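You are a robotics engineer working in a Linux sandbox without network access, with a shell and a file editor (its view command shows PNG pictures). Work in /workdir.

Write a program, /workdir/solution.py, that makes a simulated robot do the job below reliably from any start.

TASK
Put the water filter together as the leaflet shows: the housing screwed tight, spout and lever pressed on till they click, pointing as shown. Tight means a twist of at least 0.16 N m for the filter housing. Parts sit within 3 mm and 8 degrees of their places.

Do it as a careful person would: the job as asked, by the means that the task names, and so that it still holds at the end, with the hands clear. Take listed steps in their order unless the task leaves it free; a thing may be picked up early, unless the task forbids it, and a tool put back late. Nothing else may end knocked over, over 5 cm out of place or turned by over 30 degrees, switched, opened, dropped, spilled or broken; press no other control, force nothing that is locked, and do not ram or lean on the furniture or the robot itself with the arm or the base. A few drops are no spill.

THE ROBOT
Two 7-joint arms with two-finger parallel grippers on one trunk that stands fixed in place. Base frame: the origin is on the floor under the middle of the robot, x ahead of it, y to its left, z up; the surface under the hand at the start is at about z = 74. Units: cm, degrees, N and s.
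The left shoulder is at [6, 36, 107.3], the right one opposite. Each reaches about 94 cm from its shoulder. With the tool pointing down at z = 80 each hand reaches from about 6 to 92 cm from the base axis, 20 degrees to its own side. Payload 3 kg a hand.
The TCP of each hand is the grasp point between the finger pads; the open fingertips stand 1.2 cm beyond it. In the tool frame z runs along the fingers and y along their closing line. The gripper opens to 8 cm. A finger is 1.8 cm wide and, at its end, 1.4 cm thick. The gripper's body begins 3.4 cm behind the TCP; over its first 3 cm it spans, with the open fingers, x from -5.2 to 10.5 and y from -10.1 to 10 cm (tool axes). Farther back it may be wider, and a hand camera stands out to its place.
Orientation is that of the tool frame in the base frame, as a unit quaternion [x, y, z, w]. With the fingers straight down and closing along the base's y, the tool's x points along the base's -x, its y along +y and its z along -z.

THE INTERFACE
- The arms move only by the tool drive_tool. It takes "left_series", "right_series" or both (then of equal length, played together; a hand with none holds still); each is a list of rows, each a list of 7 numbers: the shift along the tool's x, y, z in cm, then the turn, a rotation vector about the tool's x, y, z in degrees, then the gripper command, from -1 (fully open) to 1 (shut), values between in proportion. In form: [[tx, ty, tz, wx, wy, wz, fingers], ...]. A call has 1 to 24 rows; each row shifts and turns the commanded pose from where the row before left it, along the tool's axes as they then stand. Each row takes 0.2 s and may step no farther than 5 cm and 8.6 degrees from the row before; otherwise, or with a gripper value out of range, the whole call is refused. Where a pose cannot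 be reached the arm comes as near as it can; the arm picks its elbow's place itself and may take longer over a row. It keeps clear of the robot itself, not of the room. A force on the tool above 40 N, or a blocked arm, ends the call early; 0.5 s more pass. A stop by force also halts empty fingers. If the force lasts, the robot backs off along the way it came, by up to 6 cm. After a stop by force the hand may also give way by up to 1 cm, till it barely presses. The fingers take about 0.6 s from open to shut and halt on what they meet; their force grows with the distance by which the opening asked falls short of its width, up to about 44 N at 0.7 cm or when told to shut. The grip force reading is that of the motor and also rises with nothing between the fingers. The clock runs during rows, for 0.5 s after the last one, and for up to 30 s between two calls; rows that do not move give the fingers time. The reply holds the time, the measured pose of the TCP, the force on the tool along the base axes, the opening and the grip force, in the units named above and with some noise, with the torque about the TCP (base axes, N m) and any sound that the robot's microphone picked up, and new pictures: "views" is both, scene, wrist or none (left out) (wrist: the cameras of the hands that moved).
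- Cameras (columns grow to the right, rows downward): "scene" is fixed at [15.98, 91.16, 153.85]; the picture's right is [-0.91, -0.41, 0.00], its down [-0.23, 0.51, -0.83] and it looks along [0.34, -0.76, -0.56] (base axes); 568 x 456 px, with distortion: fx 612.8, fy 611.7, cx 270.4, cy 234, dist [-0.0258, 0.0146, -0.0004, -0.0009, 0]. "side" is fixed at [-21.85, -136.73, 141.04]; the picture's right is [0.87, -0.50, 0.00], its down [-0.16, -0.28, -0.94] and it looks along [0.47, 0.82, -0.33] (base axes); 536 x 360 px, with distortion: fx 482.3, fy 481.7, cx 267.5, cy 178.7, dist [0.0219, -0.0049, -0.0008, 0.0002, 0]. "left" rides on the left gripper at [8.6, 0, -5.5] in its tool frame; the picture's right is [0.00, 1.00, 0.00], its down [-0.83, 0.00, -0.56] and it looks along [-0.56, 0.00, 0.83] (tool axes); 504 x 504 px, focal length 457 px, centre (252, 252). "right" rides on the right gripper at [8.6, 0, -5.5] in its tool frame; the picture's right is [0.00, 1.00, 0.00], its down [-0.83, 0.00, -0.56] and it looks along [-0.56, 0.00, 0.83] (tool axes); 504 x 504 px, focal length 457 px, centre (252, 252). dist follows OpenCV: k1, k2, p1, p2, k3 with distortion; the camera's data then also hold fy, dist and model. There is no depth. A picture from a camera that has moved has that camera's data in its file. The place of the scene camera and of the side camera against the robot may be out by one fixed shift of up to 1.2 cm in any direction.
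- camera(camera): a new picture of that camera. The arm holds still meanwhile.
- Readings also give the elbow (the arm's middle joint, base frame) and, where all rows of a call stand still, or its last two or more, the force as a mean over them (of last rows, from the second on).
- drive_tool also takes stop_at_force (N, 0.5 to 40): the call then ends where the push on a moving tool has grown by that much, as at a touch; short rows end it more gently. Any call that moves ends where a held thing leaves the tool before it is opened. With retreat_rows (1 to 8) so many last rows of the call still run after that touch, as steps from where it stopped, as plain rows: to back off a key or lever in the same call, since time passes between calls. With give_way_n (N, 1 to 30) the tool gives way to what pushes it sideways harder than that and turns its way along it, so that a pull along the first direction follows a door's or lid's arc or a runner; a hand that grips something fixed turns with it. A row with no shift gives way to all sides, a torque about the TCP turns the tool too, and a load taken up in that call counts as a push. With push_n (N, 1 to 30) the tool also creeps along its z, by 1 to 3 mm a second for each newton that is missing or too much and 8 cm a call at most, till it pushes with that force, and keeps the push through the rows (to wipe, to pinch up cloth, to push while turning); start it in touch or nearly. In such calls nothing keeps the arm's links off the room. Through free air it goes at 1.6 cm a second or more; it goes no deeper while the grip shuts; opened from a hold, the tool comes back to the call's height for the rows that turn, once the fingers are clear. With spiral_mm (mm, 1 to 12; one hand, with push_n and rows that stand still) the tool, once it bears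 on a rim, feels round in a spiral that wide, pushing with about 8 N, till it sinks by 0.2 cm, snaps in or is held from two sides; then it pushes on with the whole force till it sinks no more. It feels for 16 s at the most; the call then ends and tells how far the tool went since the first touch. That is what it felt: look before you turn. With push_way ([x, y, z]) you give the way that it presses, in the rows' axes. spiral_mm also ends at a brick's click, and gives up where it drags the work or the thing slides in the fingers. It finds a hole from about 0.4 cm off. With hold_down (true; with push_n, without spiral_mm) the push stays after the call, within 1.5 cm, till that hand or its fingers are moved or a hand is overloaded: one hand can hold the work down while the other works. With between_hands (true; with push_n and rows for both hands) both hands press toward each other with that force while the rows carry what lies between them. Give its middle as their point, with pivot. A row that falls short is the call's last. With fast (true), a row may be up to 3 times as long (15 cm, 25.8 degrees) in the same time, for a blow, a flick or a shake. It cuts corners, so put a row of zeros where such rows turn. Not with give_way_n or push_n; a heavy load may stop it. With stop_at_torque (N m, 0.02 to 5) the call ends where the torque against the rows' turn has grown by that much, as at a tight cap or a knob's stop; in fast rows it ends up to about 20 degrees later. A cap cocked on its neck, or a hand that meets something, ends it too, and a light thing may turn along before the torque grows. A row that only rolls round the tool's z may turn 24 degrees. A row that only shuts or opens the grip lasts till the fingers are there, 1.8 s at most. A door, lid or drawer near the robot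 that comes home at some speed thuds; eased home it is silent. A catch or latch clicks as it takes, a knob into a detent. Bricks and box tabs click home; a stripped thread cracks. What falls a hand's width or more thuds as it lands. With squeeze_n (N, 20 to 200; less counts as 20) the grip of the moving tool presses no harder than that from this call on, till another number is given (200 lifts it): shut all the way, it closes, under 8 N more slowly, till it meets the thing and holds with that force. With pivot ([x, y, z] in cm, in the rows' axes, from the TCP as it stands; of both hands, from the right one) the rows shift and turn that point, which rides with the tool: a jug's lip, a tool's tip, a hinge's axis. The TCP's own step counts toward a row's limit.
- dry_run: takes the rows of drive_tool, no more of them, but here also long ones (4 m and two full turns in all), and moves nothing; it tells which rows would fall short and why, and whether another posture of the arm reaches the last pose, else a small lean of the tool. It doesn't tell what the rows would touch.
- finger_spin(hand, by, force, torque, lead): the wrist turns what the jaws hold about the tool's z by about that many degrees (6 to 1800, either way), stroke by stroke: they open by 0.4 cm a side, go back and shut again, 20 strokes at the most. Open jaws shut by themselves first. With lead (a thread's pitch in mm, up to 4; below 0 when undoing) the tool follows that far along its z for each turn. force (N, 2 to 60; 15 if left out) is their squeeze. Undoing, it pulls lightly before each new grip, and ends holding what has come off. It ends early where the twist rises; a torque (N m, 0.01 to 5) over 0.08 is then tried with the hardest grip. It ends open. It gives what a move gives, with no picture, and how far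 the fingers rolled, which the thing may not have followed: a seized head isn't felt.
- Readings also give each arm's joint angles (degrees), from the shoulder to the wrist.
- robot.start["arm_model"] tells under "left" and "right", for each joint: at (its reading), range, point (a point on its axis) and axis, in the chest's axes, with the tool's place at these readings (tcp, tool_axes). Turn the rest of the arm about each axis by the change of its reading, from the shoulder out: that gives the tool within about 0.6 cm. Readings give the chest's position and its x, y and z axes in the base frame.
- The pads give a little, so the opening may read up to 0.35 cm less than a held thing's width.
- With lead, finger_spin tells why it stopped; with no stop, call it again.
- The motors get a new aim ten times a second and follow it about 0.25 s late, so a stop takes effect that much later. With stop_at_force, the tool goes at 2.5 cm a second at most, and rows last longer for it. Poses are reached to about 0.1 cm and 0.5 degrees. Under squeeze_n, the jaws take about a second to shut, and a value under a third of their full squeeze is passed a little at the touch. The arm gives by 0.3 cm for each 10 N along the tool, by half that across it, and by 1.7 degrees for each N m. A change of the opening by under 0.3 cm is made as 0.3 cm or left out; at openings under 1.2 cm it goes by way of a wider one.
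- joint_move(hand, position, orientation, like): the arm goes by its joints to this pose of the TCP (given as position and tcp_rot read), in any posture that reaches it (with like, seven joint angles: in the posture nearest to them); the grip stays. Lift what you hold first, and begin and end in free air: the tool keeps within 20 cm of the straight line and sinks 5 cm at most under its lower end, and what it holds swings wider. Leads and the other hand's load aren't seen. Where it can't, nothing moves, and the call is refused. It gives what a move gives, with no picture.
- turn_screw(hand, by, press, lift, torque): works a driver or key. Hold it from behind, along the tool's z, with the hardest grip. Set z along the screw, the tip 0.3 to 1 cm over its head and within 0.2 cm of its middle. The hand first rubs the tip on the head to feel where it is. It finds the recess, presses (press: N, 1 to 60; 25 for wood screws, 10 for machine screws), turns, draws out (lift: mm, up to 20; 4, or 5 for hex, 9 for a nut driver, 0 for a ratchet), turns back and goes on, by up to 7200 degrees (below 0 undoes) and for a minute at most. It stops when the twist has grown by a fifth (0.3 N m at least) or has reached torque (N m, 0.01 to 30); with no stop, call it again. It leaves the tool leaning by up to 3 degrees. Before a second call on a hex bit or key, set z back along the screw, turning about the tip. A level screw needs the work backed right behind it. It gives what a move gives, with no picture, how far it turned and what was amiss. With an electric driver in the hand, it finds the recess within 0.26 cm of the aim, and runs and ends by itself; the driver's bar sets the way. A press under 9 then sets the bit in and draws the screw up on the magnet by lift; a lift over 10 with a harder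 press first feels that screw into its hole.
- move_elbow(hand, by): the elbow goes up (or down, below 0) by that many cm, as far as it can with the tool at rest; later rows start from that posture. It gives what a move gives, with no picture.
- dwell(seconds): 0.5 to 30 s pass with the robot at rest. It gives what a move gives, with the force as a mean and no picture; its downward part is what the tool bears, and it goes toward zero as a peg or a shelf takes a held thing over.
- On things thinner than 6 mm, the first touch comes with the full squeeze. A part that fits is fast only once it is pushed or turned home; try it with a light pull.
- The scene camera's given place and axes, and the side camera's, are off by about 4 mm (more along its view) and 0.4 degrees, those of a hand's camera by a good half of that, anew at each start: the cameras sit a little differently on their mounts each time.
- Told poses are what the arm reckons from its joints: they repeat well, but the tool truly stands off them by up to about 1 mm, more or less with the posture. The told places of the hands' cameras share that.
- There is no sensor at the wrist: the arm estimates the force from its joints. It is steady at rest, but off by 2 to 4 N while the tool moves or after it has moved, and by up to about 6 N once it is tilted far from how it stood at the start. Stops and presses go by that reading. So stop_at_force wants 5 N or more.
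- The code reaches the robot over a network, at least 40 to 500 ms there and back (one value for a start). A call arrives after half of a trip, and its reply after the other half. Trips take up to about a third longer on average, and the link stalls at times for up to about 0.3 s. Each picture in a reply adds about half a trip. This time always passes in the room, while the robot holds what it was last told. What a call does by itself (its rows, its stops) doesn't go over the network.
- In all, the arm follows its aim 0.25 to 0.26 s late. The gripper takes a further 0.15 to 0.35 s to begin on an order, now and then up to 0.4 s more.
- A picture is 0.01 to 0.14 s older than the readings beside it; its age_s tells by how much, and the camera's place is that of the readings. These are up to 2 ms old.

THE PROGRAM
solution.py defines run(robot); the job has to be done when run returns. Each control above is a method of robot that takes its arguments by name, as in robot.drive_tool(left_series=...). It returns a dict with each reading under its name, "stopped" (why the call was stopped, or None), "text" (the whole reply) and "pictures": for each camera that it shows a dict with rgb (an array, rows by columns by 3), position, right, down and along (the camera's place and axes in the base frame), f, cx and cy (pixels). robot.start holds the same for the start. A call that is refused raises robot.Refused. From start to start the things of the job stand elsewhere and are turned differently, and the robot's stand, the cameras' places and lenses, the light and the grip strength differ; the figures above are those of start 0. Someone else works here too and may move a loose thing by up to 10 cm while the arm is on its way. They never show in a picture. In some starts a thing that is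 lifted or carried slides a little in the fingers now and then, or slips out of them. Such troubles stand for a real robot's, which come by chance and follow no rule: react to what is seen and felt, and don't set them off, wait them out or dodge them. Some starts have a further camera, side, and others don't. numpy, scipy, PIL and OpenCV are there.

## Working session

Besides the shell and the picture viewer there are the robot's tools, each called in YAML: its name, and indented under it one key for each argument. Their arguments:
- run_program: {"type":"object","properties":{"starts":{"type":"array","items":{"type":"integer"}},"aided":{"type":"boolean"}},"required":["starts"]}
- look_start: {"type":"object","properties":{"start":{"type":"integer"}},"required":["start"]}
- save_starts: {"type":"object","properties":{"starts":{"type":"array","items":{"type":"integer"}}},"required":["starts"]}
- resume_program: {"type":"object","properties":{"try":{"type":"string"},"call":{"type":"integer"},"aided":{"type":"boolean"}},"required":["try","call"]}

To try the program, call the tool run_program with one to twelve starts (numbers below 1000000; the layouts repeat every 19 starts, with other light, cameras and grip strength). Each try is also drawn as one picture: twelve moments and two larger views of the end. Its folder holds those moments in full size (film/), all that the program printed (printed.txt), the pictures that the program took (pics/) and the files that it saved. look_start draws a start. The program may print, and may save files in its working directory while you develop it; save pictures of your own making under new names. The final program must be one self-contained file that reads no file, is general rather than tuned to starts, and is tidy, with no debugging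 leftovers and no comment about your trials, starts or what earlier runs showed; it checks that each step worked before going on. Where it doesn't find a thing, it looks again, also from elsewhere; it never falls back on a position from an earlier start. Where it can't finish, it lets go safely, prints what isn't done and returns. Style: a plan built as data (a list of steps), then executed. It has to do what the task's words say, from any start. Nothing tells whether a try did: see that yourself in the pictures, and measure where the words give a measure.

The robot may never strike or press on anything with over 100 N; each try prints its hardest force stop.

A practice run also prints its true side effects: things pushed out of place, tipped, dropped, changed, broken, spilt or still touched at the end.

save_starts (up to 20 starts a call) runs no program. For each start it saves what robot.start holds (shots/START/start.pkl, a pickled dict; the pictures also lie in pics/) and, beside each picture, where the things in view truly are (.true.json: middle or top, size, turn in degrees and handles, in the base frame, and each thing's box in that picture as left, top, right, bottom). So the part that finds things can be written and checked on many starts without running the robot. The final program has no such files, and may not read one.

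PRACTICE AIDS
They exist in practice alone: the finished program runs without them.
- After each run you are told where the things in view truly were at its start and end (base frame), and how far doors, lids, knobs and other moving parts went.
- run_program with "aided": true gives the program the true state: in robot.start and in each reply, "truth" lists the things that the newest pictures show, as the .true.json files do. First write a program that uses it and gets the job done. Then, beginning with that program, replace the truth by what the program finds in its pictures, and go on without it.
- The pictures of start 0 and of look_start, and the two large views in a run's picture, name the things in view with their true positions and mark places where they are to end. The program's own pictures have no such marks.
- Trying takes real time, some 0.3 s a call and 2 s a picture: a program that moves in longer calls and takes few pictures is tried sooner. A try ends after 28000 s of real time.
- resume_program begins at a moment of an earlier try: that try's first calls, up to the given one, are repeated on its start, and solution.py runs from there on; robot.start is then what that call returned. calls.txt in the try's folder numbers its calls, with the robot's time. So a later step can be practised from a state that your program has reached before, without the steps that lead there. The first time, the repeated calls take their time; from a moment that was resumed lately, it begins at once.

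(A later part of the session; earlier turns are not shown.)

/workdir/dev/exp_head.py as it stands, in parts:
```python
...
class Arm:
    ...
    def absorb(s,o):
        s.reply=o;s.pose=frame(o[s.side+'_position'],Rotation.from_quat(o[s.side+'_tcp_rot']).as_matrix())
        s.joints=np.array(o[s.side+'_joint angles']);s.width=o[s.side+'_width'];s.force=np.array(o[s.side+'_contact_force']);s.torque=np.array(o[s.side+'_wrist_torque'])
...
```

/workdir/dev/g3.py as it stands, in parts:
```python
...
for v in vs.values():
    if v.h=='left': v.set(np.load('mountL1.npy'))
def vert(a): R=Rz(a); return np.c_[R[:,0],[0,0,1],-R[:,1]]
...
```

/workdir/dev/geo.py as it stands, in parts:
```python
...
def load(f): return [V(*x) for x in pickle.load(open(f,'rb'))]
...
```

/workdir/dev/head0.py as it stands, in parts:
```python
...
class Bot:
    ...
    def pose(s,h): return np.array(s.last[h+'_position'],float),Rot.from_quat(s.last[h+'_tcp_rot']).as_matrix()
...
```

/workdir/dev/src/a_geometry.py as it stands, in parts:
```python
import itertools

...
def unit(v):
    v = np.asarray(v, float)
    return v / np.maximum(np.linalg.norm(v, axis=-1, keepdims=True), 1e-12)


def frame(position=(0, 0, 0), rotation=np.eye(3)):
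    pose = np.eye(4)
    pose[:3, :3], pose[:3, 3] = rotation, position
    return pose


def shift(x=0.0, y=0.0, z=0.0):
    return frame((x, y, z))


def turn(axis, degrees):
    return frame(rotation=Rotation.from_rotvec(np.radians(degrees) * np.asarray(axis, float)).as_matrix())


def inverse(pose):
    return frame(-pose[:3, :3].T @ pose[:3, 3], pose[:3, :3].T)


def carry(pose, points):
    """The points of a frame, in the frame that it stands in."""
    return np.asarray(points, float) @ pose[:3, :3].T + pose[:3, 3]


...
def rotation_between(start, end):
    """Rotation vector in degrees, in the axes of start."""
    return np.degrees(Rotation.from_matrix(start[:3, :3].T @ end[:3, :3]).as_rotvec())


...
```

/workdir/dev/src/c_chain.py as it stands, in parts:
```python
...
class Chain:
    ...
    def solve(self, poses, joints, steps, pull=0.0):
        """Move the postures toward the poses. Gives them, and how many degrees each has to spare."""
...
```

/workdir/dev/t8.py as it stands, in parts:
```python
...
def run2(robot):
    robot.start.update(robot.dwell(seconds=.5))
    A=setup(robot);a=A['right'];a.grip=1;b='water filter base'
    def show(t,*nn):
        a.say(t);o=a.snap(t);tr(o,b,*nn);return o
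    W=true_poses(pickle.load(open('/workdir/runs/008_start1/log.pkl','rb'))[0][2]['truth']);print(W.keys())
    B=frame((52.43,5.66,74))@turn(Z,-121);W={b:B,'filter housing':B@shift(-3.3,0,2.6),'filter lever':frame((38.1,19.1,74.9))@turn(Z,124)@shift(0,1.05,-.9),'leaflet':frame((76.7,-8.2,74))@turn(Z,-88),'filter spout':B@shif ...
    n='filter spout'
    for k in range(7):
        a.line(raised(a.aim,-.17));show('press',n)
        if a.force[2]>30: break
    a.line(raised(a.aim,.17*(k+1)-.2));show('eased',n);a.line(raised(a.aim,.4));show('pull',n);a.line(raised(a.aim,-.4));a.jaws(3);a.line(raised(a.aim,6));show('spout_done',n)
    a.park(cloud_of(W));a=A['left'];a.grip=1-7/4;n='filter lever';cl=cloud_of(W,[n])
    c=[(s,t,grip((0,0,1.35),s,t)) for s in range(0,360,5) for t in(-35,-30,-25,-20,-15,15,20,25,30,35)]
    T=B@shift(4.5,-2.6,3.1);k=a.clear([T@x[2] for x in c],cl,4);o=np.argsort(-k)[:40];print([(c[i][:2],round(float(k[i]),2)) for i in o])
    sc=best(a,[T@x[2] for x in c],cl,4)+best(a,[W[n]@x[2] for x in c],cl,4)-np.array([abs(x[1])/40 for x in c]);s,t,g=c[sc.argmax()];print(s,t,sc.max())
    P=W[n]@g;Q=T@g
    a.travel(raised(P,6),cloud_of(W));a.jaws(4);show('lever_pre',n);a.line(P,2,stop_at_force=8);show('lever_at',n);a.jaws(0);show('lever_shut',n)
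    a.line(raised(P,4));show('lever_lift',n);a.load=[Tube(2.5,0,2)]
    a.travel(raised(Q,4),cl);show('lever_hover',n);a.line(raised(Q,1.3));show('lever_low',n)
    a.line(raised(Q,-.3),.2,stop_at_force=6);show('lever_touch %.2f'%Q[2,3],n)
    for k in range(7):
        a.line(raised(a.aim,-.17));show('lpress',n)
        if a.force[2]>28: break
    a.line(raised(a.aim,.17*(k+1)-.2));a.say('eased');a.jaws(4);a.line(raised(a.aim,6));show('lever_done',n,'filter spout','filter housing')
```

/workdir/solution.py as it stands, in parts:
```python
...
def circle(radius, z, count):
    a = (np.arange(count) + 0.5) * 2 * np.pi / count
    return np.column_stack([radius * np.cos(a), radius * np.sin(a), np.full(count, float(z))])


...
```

View /workdir/dev/m1.png

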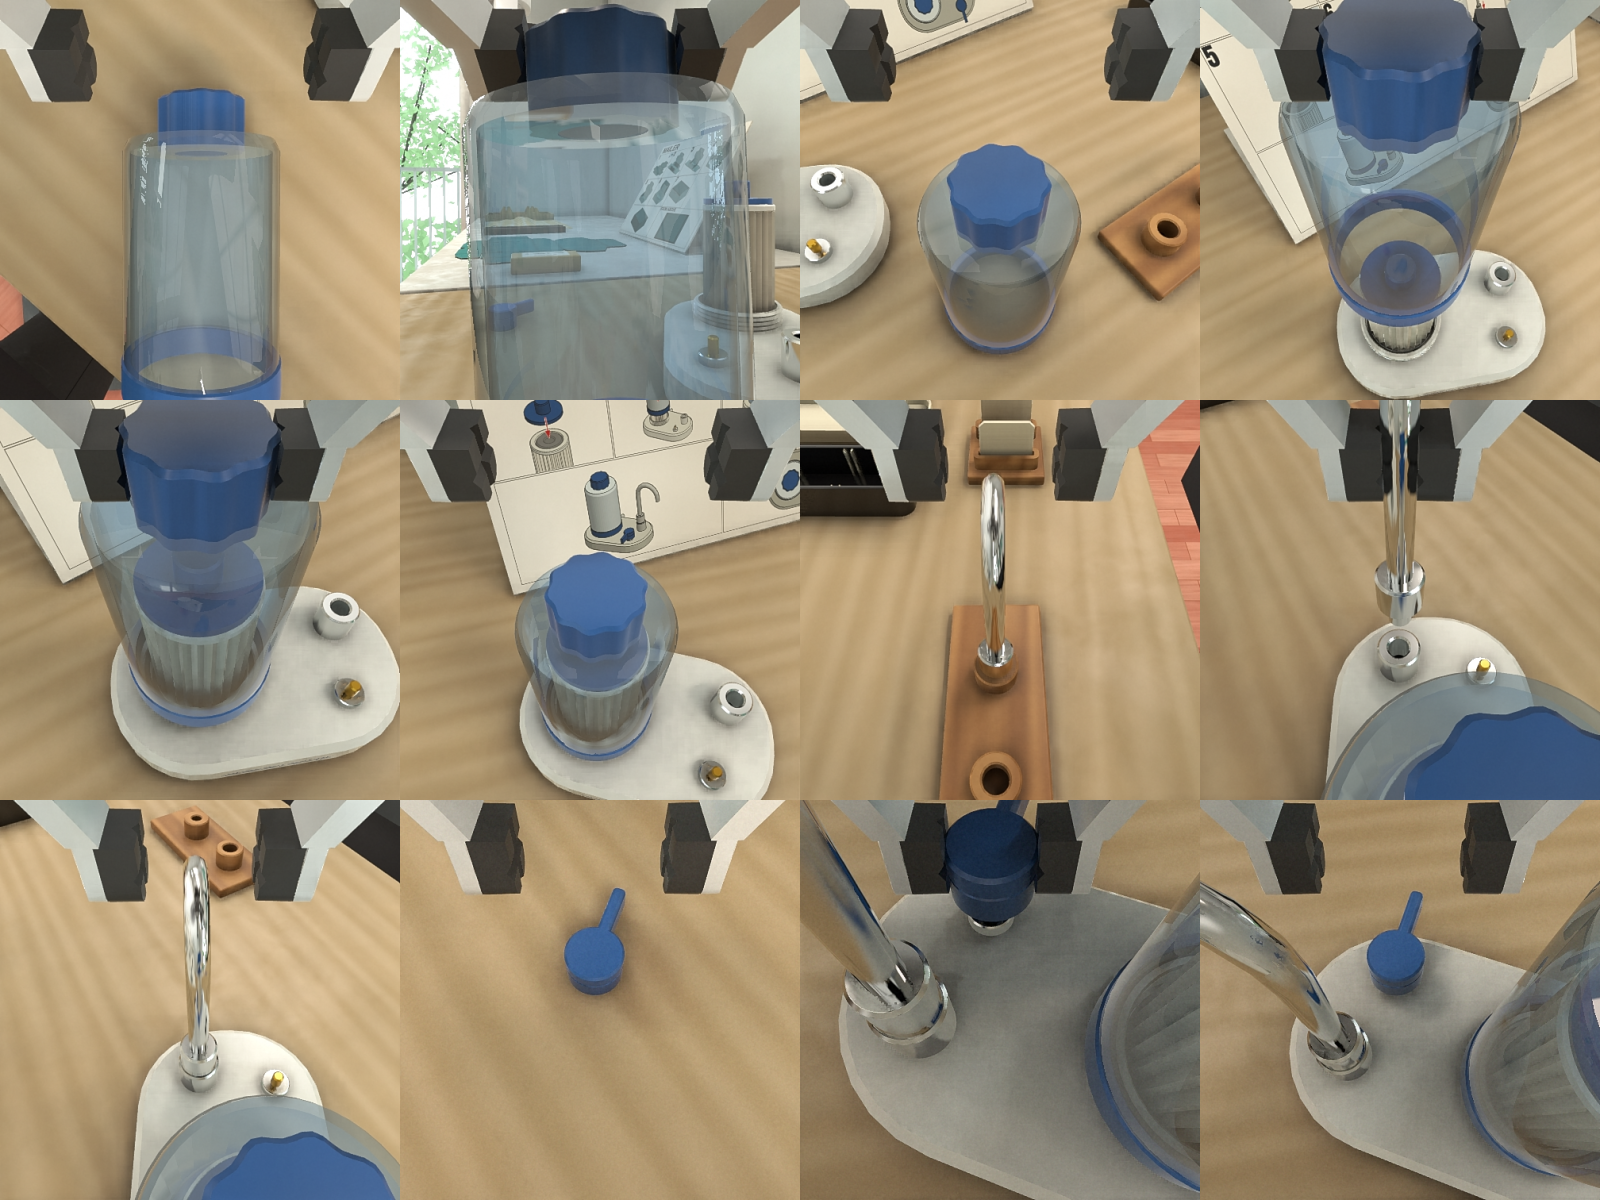

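View /workdir/dev/m2.png

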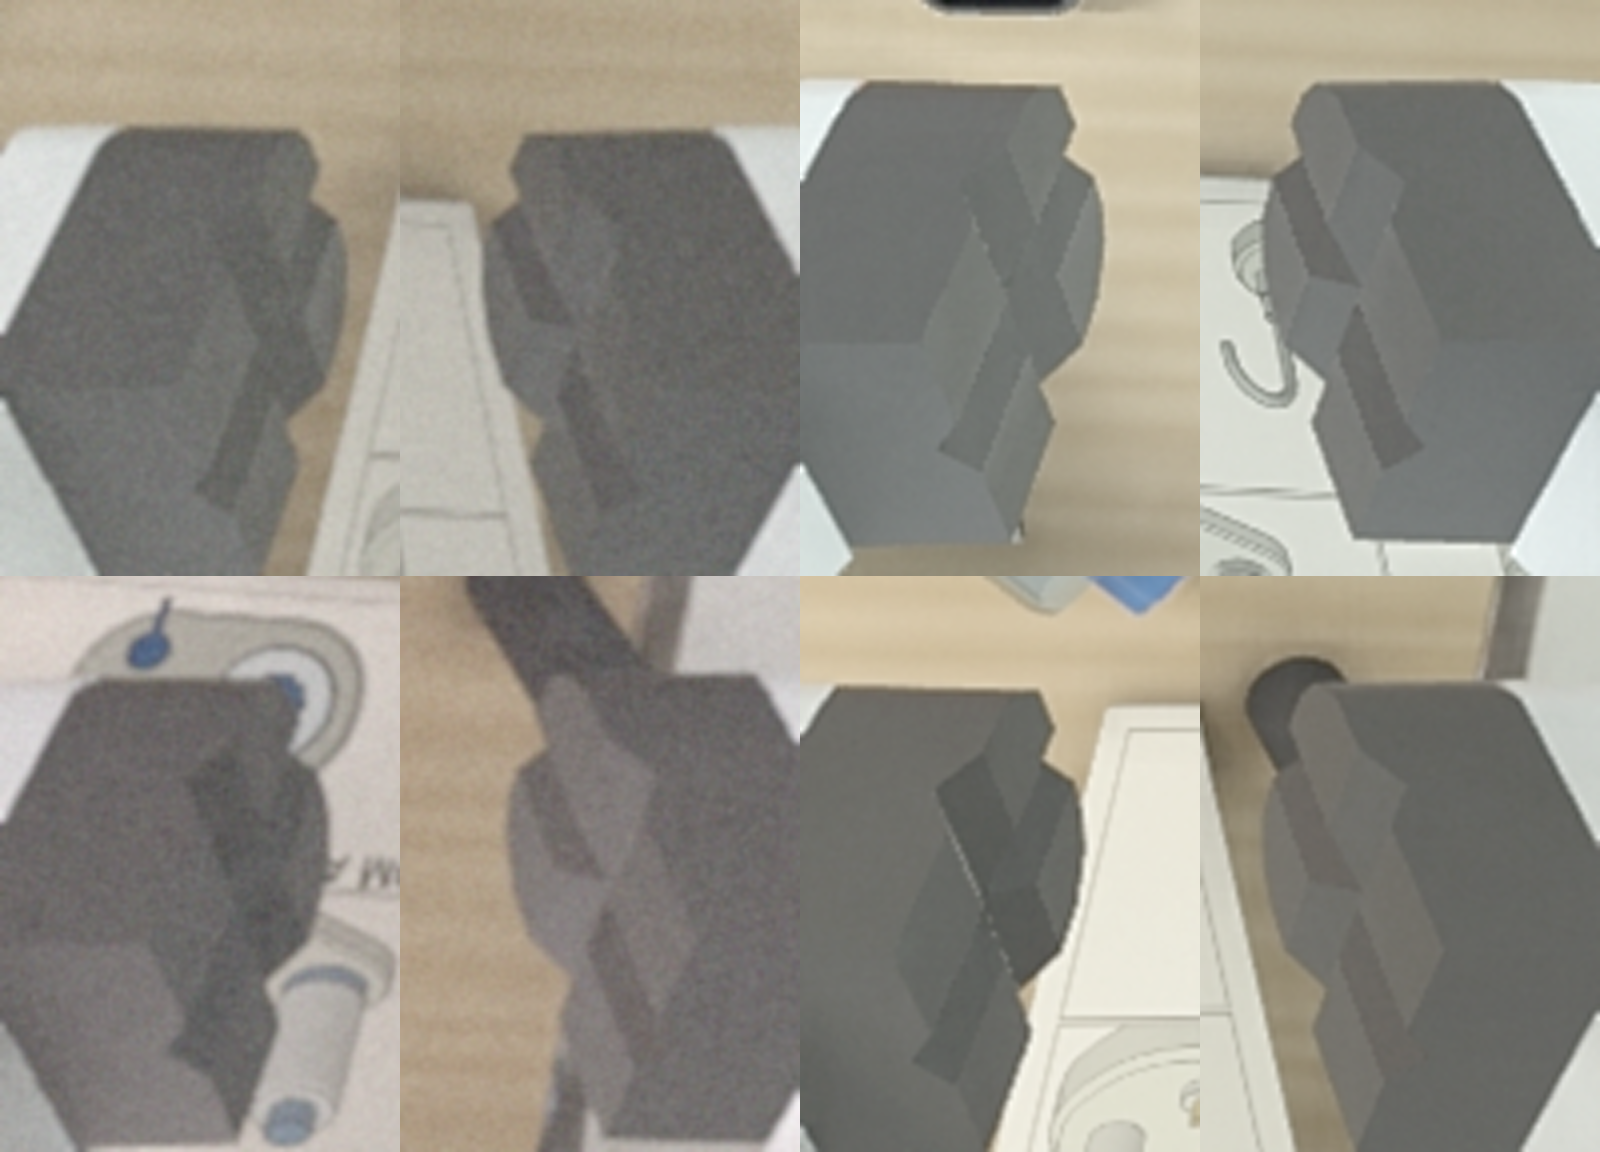

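```bash
cd /workdir/dev; mkdir -p old; cp -r src old/src0; 
cat > src/b_solids.py <<'E'


# ---------------------------------------------------------------- solids

def spread(low, high, spacing):
    return np.linspace(low, high, int(np.ceil(abs(high - low) / spacing)) + 1)


def along(corners, spacing, least=2):
    """Evenly spaced points on a line through the corners, and its direction at each."""
    corners = np.asarray(corners, float)
    run = np.r_[0, np.cumsum(np.linalg.norm(np.diff(corners, axis=0), axis=1))]
    count = max(int(run[-1] / spacing), least)
    at = (np.arange(count) + 0.5) * run[-1] / count
    before, points, after = [np.column_stack([np.interp(at + step, run, c) for c in corners.T])
                             for step in (-0.02, 0.0, 0.02)]
    return points, unit(after - before)


class Solid:
    """A cylinder along the z of the frame `at`; a `core` stretches it into a box with rounded corners."""

    def __init__(self, radius, low, high, paint=None, bore=0.0, bevel=(0.0, 0.0), core=(0.0, 0.0), at=np.eye(4),
                 rims=True):
        self.radius, self.low, self.high, self.paint = radius, low, high, paint
        self.bore, self.bevel, self.core, self.at, self.has_rims = bore, bevel, core, at, rims
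        self.profile = sorted({(radius - bevel[0], low), (radius, low + bevel[0]),
                               (radius, high - bevel[1]), (radius - bevel[1], high)})
        self.hull = np.vstack([self.ring(r, z, 22.5) for r, z in self.profile])

    def ring(self, radius, z, step=7.5):
        """The corners of a closed level outline."""
        arc = np.radians(np.arange(0, 91, step))
        corners = [(sx * self.core[0] + radius * np.cos(a), sy * self.core[1] + radius * np.sin(a), z)
                   for k, (sx, sy) in enumerate([(1, 1), (-1, 1), (-1, -1), (1, -1)]) for a in arc + k * np.pi / 2]
        return carry(self.at, corners + corners[:1])

    def gap(self, points):
        """How far the points are outside the solid."""
        p = (points - self.at[:3, 3]) @ self.at[:3, :3]
        x, y, z = np.abs(p[..., 0]) - self.core[0], np.abs(p[..., 1]) - self.core[1], p[..., 2]
        r = np.hypot(np.maximum(x, 0), np.maximum(y, 0)) + np.minimum(np.maximum(x, y), 0)
        side = np.maximum(r - self.radius, self.bore - r) if self.bore else r - self.radius
        end = np.maximum(self.low - z, z - self.high)
        gap = np.hypot(np.maximum(side, 0), np.maximum(end, 0)) + np.minimum(np.maximum(side, end), 0)
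        if any(self.bevel):
            corner = np.maximum(self.low - z + self.bevel[0], z - self.high + self.bevel[1])
            gap = np.maximum(gap, (r - self.radius + corner) * 0.707)
        return gap

    def skin(self, spacing):
        reach = np.add(self.core, self.radius)
        grid = np.stack(np.meshgrid(*[spread(-r, r, spacing) for r in reach], [self.low, self.high]), -1)
        faces = carry(self.at, grid.reshape(-1, 3))
        walls = [along(self.ring(self.radius, z), spacing, 6)[0] for z in spread(self.low, self.high, spacing)]
        return np.vstack(walls + [faces[self.gap(faces) < 0.01]])

    def hides(self, points, eye):
        """Which of the points the solid hides from the eye."""
        ways = unit(eye - points)
        p, w = (points - self.at[:3, 3]) @ self.at[:3, :3], ways @ self.at[:3, :3] + 1e-9
        x, y = np.add(self.core, self.radius)
        cuts = (np.array([[[-x, -y, self.low]], [[x, y, self.high]]]) - p) / w
        enter = np.maximum(cuts.min(0).max(1), 0.1)
        leave = np.minimum(cuts.max(0).min(1), np.linalg.norm(eye - points, axis=1))
        hit = enter < leave
        depths = np.linspace(enter[hit], leave[hit], 16)[..., None]
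        hit[hit] = self.gap(points[hit] + depths * ways[hit]).min(0) < -0.012
        return hit

    @functools.cached_property
    def rims(self):
        rings = self.profile + [(self.bore, z) for z in (self.low, self.high) if self.bore]
        return [along(self.ring(r, z), 0.3, 16) for r, z in rings if self.has_rims]

    def edges(self, eye):
        """The rims, and the two lines at which the wall turns away from the eye."""
        x, y, _ = carry(inverse(self.at), eye)
        if any(self.core) or np.hypot(x, y) <= self.radius:
            return self.rims
        sides = np.arctan2(y, x) + np.array([1, -1]) * np.arccos(self.radius / np.hypot(x, y))
        ends = self.low + self.bevel[0], self.high - self.bevel[1]
        lines = [[(self.radius * np.cos(a), self.radius * np.sin(a), z) for z in ends] for a in sides]
        return self.rims + [along(carry(self.at, line), 0.25, 1) for line in lines]


def box(low, high, paint=None, corner=0.0, at=np.eye(4), **more):
    middle, half = np.add(low, high) / 2, np.subtract(high, low) / 2
    return Solid(corner, low[2], high[2], paint, core=tuple(half[:2] - corner), at=at @ shift(*middle[:2]), **more)


def rod(start, end, radius, paint=None):
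    way = np.subtract(end, start)
    rotation = Rotation.align_vectors([way], [Z])[0].as_matrix()
    return Solid(radius, 0, np.linalg.norm(way), paint, at=frame(start, rotation), rims=False)


class Shape:
    """A rigid body made of solids."""

    def __init__(self, solids, spacing=0.6):
        self.solids, self.spacing = solids, spacing
        self.hull = np.vstack([solid.hull for solid in solids])
        self.middle = (self.hull.min(0) + self.hull.max(0)) / 2

    @functools.cached_property
    def skin(self):
        return np.vstack([solid.skin(self.spacing) for solid in self.solids])

    def gap(self, points):
        return np.min([solid.gap(points) for solid in self.solids], axis=0)

    def edges(self, eye):
        points, ways = zip(*[edge for solid in self.solids for edge in solid.edges(eye)])
        return np.vstack(points), np.vstack(ways)


class Thing(NamedTuple):
    """A shape at a pose."""
    shape: Shape
    pose: np.ndarray

    @property
    def middle(self):
        return carry(self.pose, self.shape.middle)

    @property
    def hull(self):
        return carry(self.pose, self.shape.hull)

    @property
    def skin(self):
        return carry(self.pose, self.shape.skin)

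    def moved(self, motion):
        return Thing(self.shape, motion @ self.pose)

    def gap(self, points):
        return self.shape.gap(carry(inverse(self.pose), points))

    def hides(self, points, eye):
        back = inverse(self.pose)
        points, eye = carry(back, points), carry(back, eye)
        return np.any([solid.hides(points, eye) for solid in self.shape.solids if solid.paint != "glass"], axis=0)


# ---------------------------------------------------------------- the hand

CAMERA = shift(8.56, 0, -5.43) @ turn(Y, -34.2) @ turn(Z, 90)
PAD_MIDDLE = 0.3

PALM = Shape([
    box((-2.0, -10.2, -5.5), (2.0, 10.2, -3.4)),
    box((-2.5, -10.4, -8.0), (2.5, 10.4, -5.5), corner=1.0),
    box((-3.2, -10.6, -12.5), (3.2, 10.6, -8.0), corner=2.5),
    box((-5.3, -1.8, -8.3), (-2.0, 1.8, -4.3)),
    box((-1.45, -1.35, -2.8), (1.45, 1.35, 0.0), at=CAMERA),
    rod((9.0, 0, -6.9), (2.5, 0, -9.8), 0.7),
    Solid(4.8, -27.0, -10.0),
    box((0, -3.2, -15.0), (9.4, 3.2, -10.8), at=turn(Z, 135)),
], spacing=2.0)


class Fingers(Shape):
    """Both fingers at an opening. Their edges are the straight ones of the dark pads."""

    def __init__(self, opening):
        half = self.half = opening / 2
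        pad = (-0.9, half, -0.7), (0.9, half + 1.4, 1.2)
        root = (-1.05, half + 0.8, -3.5), (1.05, half + 2.6, -0.7)
        super().__init__([box(*corners, at=turn(Z, side)) for corners in (pad, root) for side in (0, 180)])

    def edges(self, eye):
        x, back, top, tip = PAD
        lines = [[(x, 0.2, tip), (x, back - 0.15, tip)], [(x, back, tip - 0.15), (x, back, top + 0.1)],
                 [(x - 0.1, back, top), (0.1 - x, back, top)], [(-x, 0.1, top), (-x, back - 0.1, top)],
                 [(-0.25, 0, top), (0.1 - x, 0, top)]]
        points, ways = zip(*[along(np.add(line, (0, self.half, 0)) * (1, side, 1), 0.06)
                             for line in lines for side in (1, -1)])
        return np.vstack(points), np.vstack(ways)

PAD = [0.9, 0.9, -0.6, 1.2]
E
sed -i 's/^import itertools$/import functools\nimport itertools\nfrom typing import NamedTuple/' src/a_geometry.py
cat > src/e_vision.py <<'E'


# ---------------------------------------------------------------- pictures

class View:
    """A picture of a hand camera, with the pose that it was taken from and what of the robot is in the way."""

    def __init__(self, picture, pose, in_front):
        self.rgb, self.focal = picture["rgb"], picture["f"]
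        self.centre = np.array([picture["cx"], picture["cy"]]) - 0.5
        self.size = np.array(self.rgb.shape[1::-1])
        self.pose, self.eye, self.in_front = pose, pose[:3, 3], in_front
        self.smooth = cv2.GaussianBlur(self.rgb.astype(np.float32), (0, 0), 0.8)

    def project(self, points):
        p = (points - self.eye) @ self.pose[:3, :3]
        return p[..., :2] / np.maximum(p[..., 2:], 0.1) * self.focal + self.centre

    def shows(self, pixels, margin=0):
        return ((pixels >= margin) & (pixels <= self.size - 1 - margin)).all(-1)

    def scale(self, point):
        """Pixels to the centimetre at a point."""
        return self.focal / max((point - self.eye) @ self.pose[:3, 2], 5.0)

    def sample(self, layer, pixels, border=cv2.BORDER_REPLICATE):
        return cv2.remap(layer, pixels.astype(np.float32), None, cv2.INTER_LINEAR, borderMode=border)

    def edge_strength(self, pixels, across, reach):
        """How strong an edge runs across each given way, at half pixels from -reach to reach. From 0 to 1."""
        steps = np.arange(-reach - 1, reach + 1.1, 0.5)[:, None]
        sideways = across[:, None, ::-1] * (1, -1)
        line = pixels[:, None] + steps * across[:, None]
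        colours = np.mean([self.sample(self.smooth, line + k * sideways) for k in (-1.5, 0.0, 1.5)], axis=0)
        change = np.linalg.norm(colours[:, 4:] - colours[:, :-4], axis=2) / (colours[:, 2:-2].mean(2) + 40)
        return change ** 2 / (change ** 2 + 0.07 ** 2) * 0.8 + 0.2 * change / (change + 0.5)


# ---------------------------------------------------------------- fitting a shape to the edges in pictures

class Outline:
    """The visible edges of a thing in some views, and how they would move with it about the frame `hinge`."""

    def __init__(self, thing, views, others, hinge, reach):
        self.reach = reach
        rates, strengths = [np.zeros((0, 6))], [np.zeros((0, 4 * reach + 1))]
        for view in views:
            points, ways = thing.shape.edges(carry(inverse(thing.pose), view.eye))
            points, ways = carry(thing.pose, points), ways @ thing.pose[:3, :3].T
            seen = view.shows(view.project(points), 3)
            for blocker in others + view.in_front:
                seen[seen] = ~blocker.hides(points[seen], view.eye)
            if not seen.any():
                continue
            points, ways = points[seen], ways[seen]
            pixels = view.project(points)
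            across = unit(view.project(points + 0.01 * ways) - pixels)[:, ::-1] * (1, -1)
            axes = hinge[:3, :3].T
            flows = list(axes) + [np.radians(np.cross(axis, points - hinge[:3, 3])) for axis in axes]
            rates.append(np.column_stack([((view.project(points + 0.01 * flow) - pixels) * across).sum(1) / 0.01
                                          for flow in flows]))
            strengths.append(view.edge_strength(pixels, across, reach))
        self.rates, strength = np.vstack(rates), np.vstack(strengths)
        self.count = len(self.rates)
        before, here, after = strength[:, :-2], strength[:, 1:-1], strength[:, 2:]
        self.peaks = np.where((here > before) & (here >= after), here, 0.0)
        self.places = (np.arange(1 - 2 * reach, 2 * reach)
                       + np.clip((before - after) / np.minimum(2 * (before + after - 2 * here), -1e-9), -1, 1)) / 2

    def search(self, doubt):
        """The change, out of a grid over the three most doubtful ways, that lays most edges on edges."""
        sway = doubt * np.sqrt(np.mean(self.rates ** 2, axis=0))
        ways = [k for k in np.argsort(-sway)[:3] if sway[k] > 0.7]
        counts = [int(np.clip(2 * sway[k], 2, 9)) for k in ways]
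        changes = np.zeros((int(np.prod([2 * n + 1 for n in counts])), 6))
        changes[:, ways] = list(itertools.product(*[np.linspace(-2.5, 2.5, 2 * n + 1) for n in counts]))
        blur = max([1.0] + [1.5 * sway[k] / n for k, n in zip(ways, counts)])
        bell = np.exp(-0.5 * (np.arange(-int(5 * blur), int(5 * blur) + 1) / (2 * blur)) ** 2)
        worth = np.max([w * np.roll(self.peaks, k - len(bell) // 2, 1) for k, w in enumerate(bell)], axis=0)
        some = np.arange(0, self.count, self.count // 400 + 1)
        bins = np.rint(2 * (changes * doubt) @ self.rates[some].T).astype(int) + 2 * self.reach - 1
        score = worth[some, np.clip(bins, 0, worth.shape[1] - 1)].mean(1) - 0.004 * (changes ** 2).sum(1)
        return changes[score.argmax()] * doubt

    def nearest(self, change, slack):
        """For each point after the change: the pixels to its likeliest edge, and how much that counts."""
        misses = self.places - (self.rates @ change)[:, None]
        worth = self.peaks / (1 + (misses / slack) ** 2)
        pick = np.arange(self.count), worth.argmax(1)
        return misses[pick], worth[pick] / (1 + (misses[pick] / slack) ** 2)

    def settle(self, doubt, so_far, slack):
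        """The change that weighs the edges against the pose first believed, which lies `so_far` behind."""
        change, belief = np.zeros(6), np.diag(doubt ** -2.0)
        for wide in (2.0, 1.5, 1.0, 1.0):
            misses, weights = self.nearest(change, wide * slack)
            weighted = self.rates.T * weights * min(1.0, 60 / self.count)
            change += np.linalg.solve(weighted @ self.rates + belief, weighted @ misses - belief @ (so_far + change))
        return change


def fit(thing, views, others, doubt, hinge=None, solid=True):
    """Lay the thing on the pictures' edges. Gives it, and the share of its visible edges that the pictures bear out.

    `doubt` is how far it may be off, along (cm) and about (degrees) the axes of `hinge`.
    """
    hinge = frame(thing.middle) if hinge is None else hinge
    doubt, total = np.maximum(doubt, 1e-4), np.zeros(6)
    slack = 1.0 if len(views) == 1 else 1.8
    size = np.linalg.norm(thing.hull - hinge[:3, 3], axis=1).max()
    sway = max(doubt[:3].max(), np.radians(doubt[3:].max()) * size) * max(view.scale(thing.middle) for view in views)
    now = thing
    for search in (1.0, 0.25, 0.0, 0.0):
        outline = Outline(now, views, others + [now] * solid, hinge, int(min(3 * search * sway, 90)) + 6)
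        if outline.count < 12:
            return thing, 0.0
        total += outline.search(search * doubt) if search else outline.settle(doubt, total, slack)
        now = thing.moved(hinge @ frame(total[:3]) @ turn(total[3:], 1) @ inverse(hinge))
    return now, float(outline.nearest(np.zeros(6), 2 * slack)[1].mean())
E
cat > lib.py <<'E'
import sys,glob,pickle,time,os
from PIL import Image
SRC=sorted(glob.glob('/workdir/dev/src/*.py'))
exec(compile(''.join(open(f).read() for f in SRC),'/workdir/dev/all.py','exec'))
open('/workdir/dev/all.py','w').write(''.join(open(f).read() for f in SRC))
np.set_printoptions(precision=3,suppress=True,linewidth=190)
def told(pic): return frame(pic['position'],Rotation.from_matrix(np.array([pic['right'],pic['down'],pic['along']]).T).as_matrix())
def tcp(st,h): return frame(st[h+'_position'],Rotation.from_quat(st[h+'_tcp_rot']).as_matrix())
def tile(ims,cols,out='/workdir/dev/m1.png'):
    h=max(i.shape[0] for i in ims);w=max(i.shape[1] for i in ims);M=np.zeros((h*((len(ims)+cols-1)//cols),w*cols,3),np.uint8)
    for k,i in enumerate(ims): M[(k//cols)*h:(k//cols)*h+i.shape[0],(k%cols)*w:(k%cols)*w+i.shape[1]]=i
    Image.fromarray(M).save(out)
def overlay(view,things,others=(),size=500,crop=True,solid=True,gamma=.8):
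    P=[];C=[]
    for j,t in enumerate(things):
        p=carry(t.pose,t.shape.edges(carry(inverse(t.pose),view.eye))[0]);s=view.shows(view.project(p),0)
        for b in list(others)+view.in_front+list(things)*solid: s[s]=~b.hides(p[s],view.eye)
        P.append(view.project(p[s]));C+=[[(0,255,0),(255,0,255),(255,255,0),(0,255,255)][j%4]]*s.sum()
    P=np.vstack(P);lo=np.zeros(2);n=504
    if crop and len(P):
        n=int(min(504,np.ptp(P,axis=0).max()+24));lo=np.clip(np.round((P.min(0)+P.max(0)-n)/2),0,504-n)
    x,y=lo.astype(int);k=size/n
    im=cv2.resize((255*(view.rgb[y:y+n,x:x+n]/255.)**gamma).astype(np.uint8),(size,size),interpolation=cv2.INTER_CUBIC if k>1 else cv2.INTER_AREA)
    for q,c in zip(P,C): cv2.circle(im,tuple(np.round(((q-lo+.5)*k-.5)*16).astype(int)),13,c,-1,cv2.LINE_AA,4)
    return np.ascontiguousarray(im[::-1,::-1])
E
cat > k1.py <<'E'
exec(open('/workdir/dev/lib.py').read())
M=[]
for d in sorted(glob.glob('/workdir/runs/017_*'))[:4]:
    for n,h,st,pic in pickle.load(open(d+'/log.pkl','rb')):
        m=inverse(tcp(st,h))@told(pic);M.append(np.r_[m[:3,3],rotation_between(CAMERA,m),st[h+'_width'],pic['f'],pic['cx'],pic['cy']])
print(np.array(M)[:12]);print(np.mean(M,0),np.std(M,0))
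E
python k1.py
```

```text
[[  8.58    0.027  -5.449   0.136  -0.014   0.024   7.99  457.3   252.    252.   ]
 [  8.527  -0.05   -5.401   0.096  -0.011  -0.043   7.99  457.3   252.    252.   ]
 [  8.509   0.024  -5.433   0.005  -0.037   0.082   7.99  457.3   252.    252.   ]
 [  8.522   0.024  -5.459   0.029  -0.014   0.006   7.99  457.3   252.    252.   ]
 [  8.532  -0.023  -5.405   0.022  -0.      0.028   7.99  457.3   252.    252.   ]
 [  8.515  -0.002  -5.374   0.074  -0.073   0.062   7.99  457.3   252.    252.   ]
 [  8.622  -0.042  -5.476   0.254   0.225   0.011   8.01  457.3   252.    252.   ]
 [  8.549   0.034  -5.447   0.253  -0.017  -0.046   8.01  457.3   252.    252.   ]
 [  8.638   0.012  -5.435   0.131  -0.017  -0.056   8.01  457.3   252.    252.   ]
 [  8.591  -0.004  -5.444   0.158   0.039  -0.118   8.01  457.3   252.    252.   ]
 [  8.548   0.013  -5.423   0.14    0.126  -0.006   8.01  457.3   252.    252.   ]
 [  8.59    0.069  -5.386   0.049  -0.065  -0.01    8.01  457.3   252.    252.   ]]
[  8.552   0.009  -5.444   0.126   0.007   0.009   7.995 457.3   252.    252.   ] [0.038 0.044 0.045 0.114 0.083 0.062 0.009 0.    0.    0.   ]
```

```bash
cd /workdir/dev; cat > k1.py <<'E'
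exec(open('/workdir/dev/lib.py').read())
M=[];sets=[]
for s in range(39):
    st=pickle.load(open(f'/workdir/shots/{s}/start.pkl','rb'))
    for h in('left','right'):
        pic=st['pictures'][h];m=inverse(tcp(st,h))@told(pic);M.append(np.r_[m[:3,3],rotation_between(CAMERA,m),st[h+'_width'],pic['f'],pic['cx'],pic['cy']])
        sets.append([(pic,st[h+'_width'])])
print(np.mean(M,0),np.std(M,0));print(st.keys())
for d in sorted(glob.glob('/workdir/runs/017_*')):
    L=pickle.load(open(d+'/log.pkl','rb'))
    for hh in('left','right'): sets.append([(pic,st[h+'_width']) for n,h,st,pic in L if h==hh])
ims=[]
for S in sets[-6:]:
    vs=[View(p,CAMERA,[]) for p,w in S];t=Thing(Fingers(S[0][1]),np.eye(4));t0=time.time()
    f,s=fit(t,vs,[],np.array([.15,.15,.15,.15,.15,.15]),CAMERA,solid=False);print(s,f.pose[:3,3],rotation_between(np.eye(4),f.pose),time.time()-t0)
    im=overlay(vs[0],[f],size=2016,crop=False,solid=False,gamma=.6);ims+=[np.hstack([im[:540,:380],im[:540,-380:]])]
tile(ims,2)
E
python k1.py
```

```text
[  8.562   0.005  -5.422  -0.011  -0.001  -0.007   8.    457.3   252.    252.   ] [0.031 0.036 0.027 0.056 0.053 0.058 0.007 0.    0.    0.   ]
dict_keys(['stopped', 'text', 'time_s', 'left_position', 'left_tcp_rot', 'left_contact_force', 'left_wrist_torque', 'left_width', 'left_gripper_force', 'left_joint angles', 'left_elbow', 'right_position', 'right_tcp_rot', 'right_contact_force', 'right_wrist_torque', 'right_width', 'right_gripper_force', 'right_joint angles', 'right_elbow', 'chest position', 'chest axes', 'pictures', 'arm_model'])
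0.4545217553979052 [-0.137 -0.093  0.146] [ 0.134  0.006 -0.041] 0.05636239051818848
0.4672786411709153 [-0.264  0.202  0.073] [ 0.046 -0.012 -0.09 ] 0.042244672775268555
0.5236596079507893 [-0.267 -0.294 -0.27 ] [ 0.078 -0.062  0.016] 0.04820084571838379
0.5020342954859058 [-0.025 -0.041  0.267] [ 0.038  0.018 -0.029] 0.051270246505737305
0.9236008789126594 [-0.039 -0.069 -0.259] [-0.04  -0.037  0.047] 0.02847909927368164
0.6048541909497342 [-0.318  0.116 -0.039] [ 0.007 -0.037 -0.054] 0.04236626625061035
```

View /workdir/dev/m1.png

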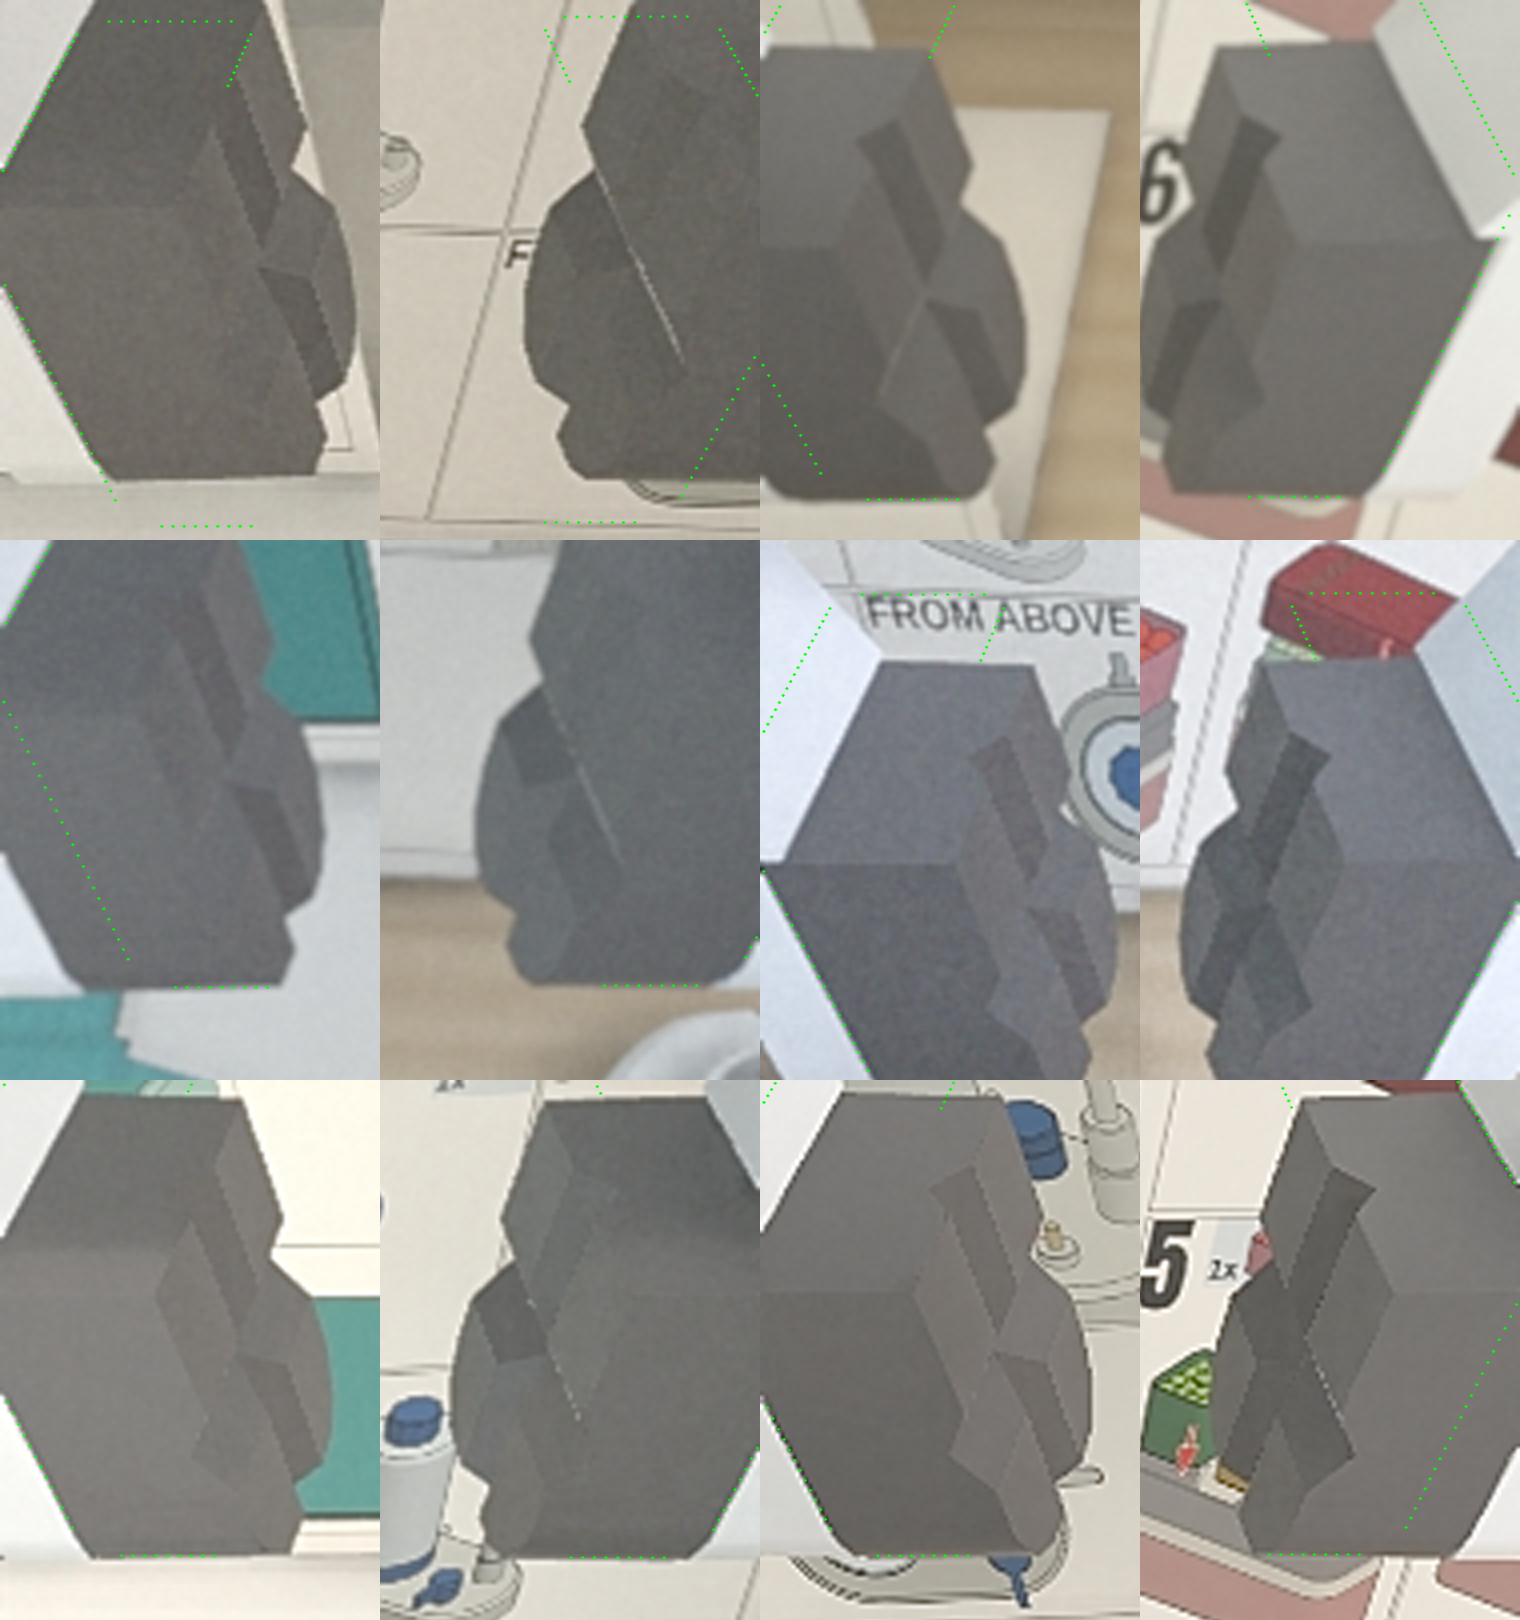

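```bash
cd /workdir/dev; cat > k2.py <<'E'
exec(open('/workdir/dev/lib.py').read())
print(np.load('mountL1.npy'))
L=pickle.load(open('/workdir/runs/008_start1/log.pkl','rb'))+pickle.load(open('/workdir/runs/016_start1/log.pkl','rb'))
ims=[]
for k in(14,38):
    n,h,st,pic=L[k];print(n,h,st[h+'_width'])
    g=(255*(pic['rgb']/255.)**.6).astype(np.uint8)
    x0=0 if k==14 else 60
    for a in(x0,504-x0-130):
        im=cv2.resize(g[364:504,a:a+130],None,fx=6,fy=6,interpolation=cv2.INTER_CUBIC)
        for u in range(a//10*10+10,a+130,10):
            x=int((u-a+.5)*6);cv2.putText(im,str(u),(x-12,12),0,.4,(255,0,0))
            for v in range(370,504,10): cv2.circle(im,(x,int((v-364+.5)*6)),1,(255,0,0),-1)
        for v in range(370,504,10): cv2.putText(im,str(v),(0,int((v-364+.5)*6)+4),0,.4,(255,0,0))
        ims.append(im)
tile(ims,2)
E
python k2.py
```

```text
[-0.193 -0.157  0.061 -0.298 -0.02   0.205]
pleated sleeve_pre left 6.96
lever_pre left 3.99
```

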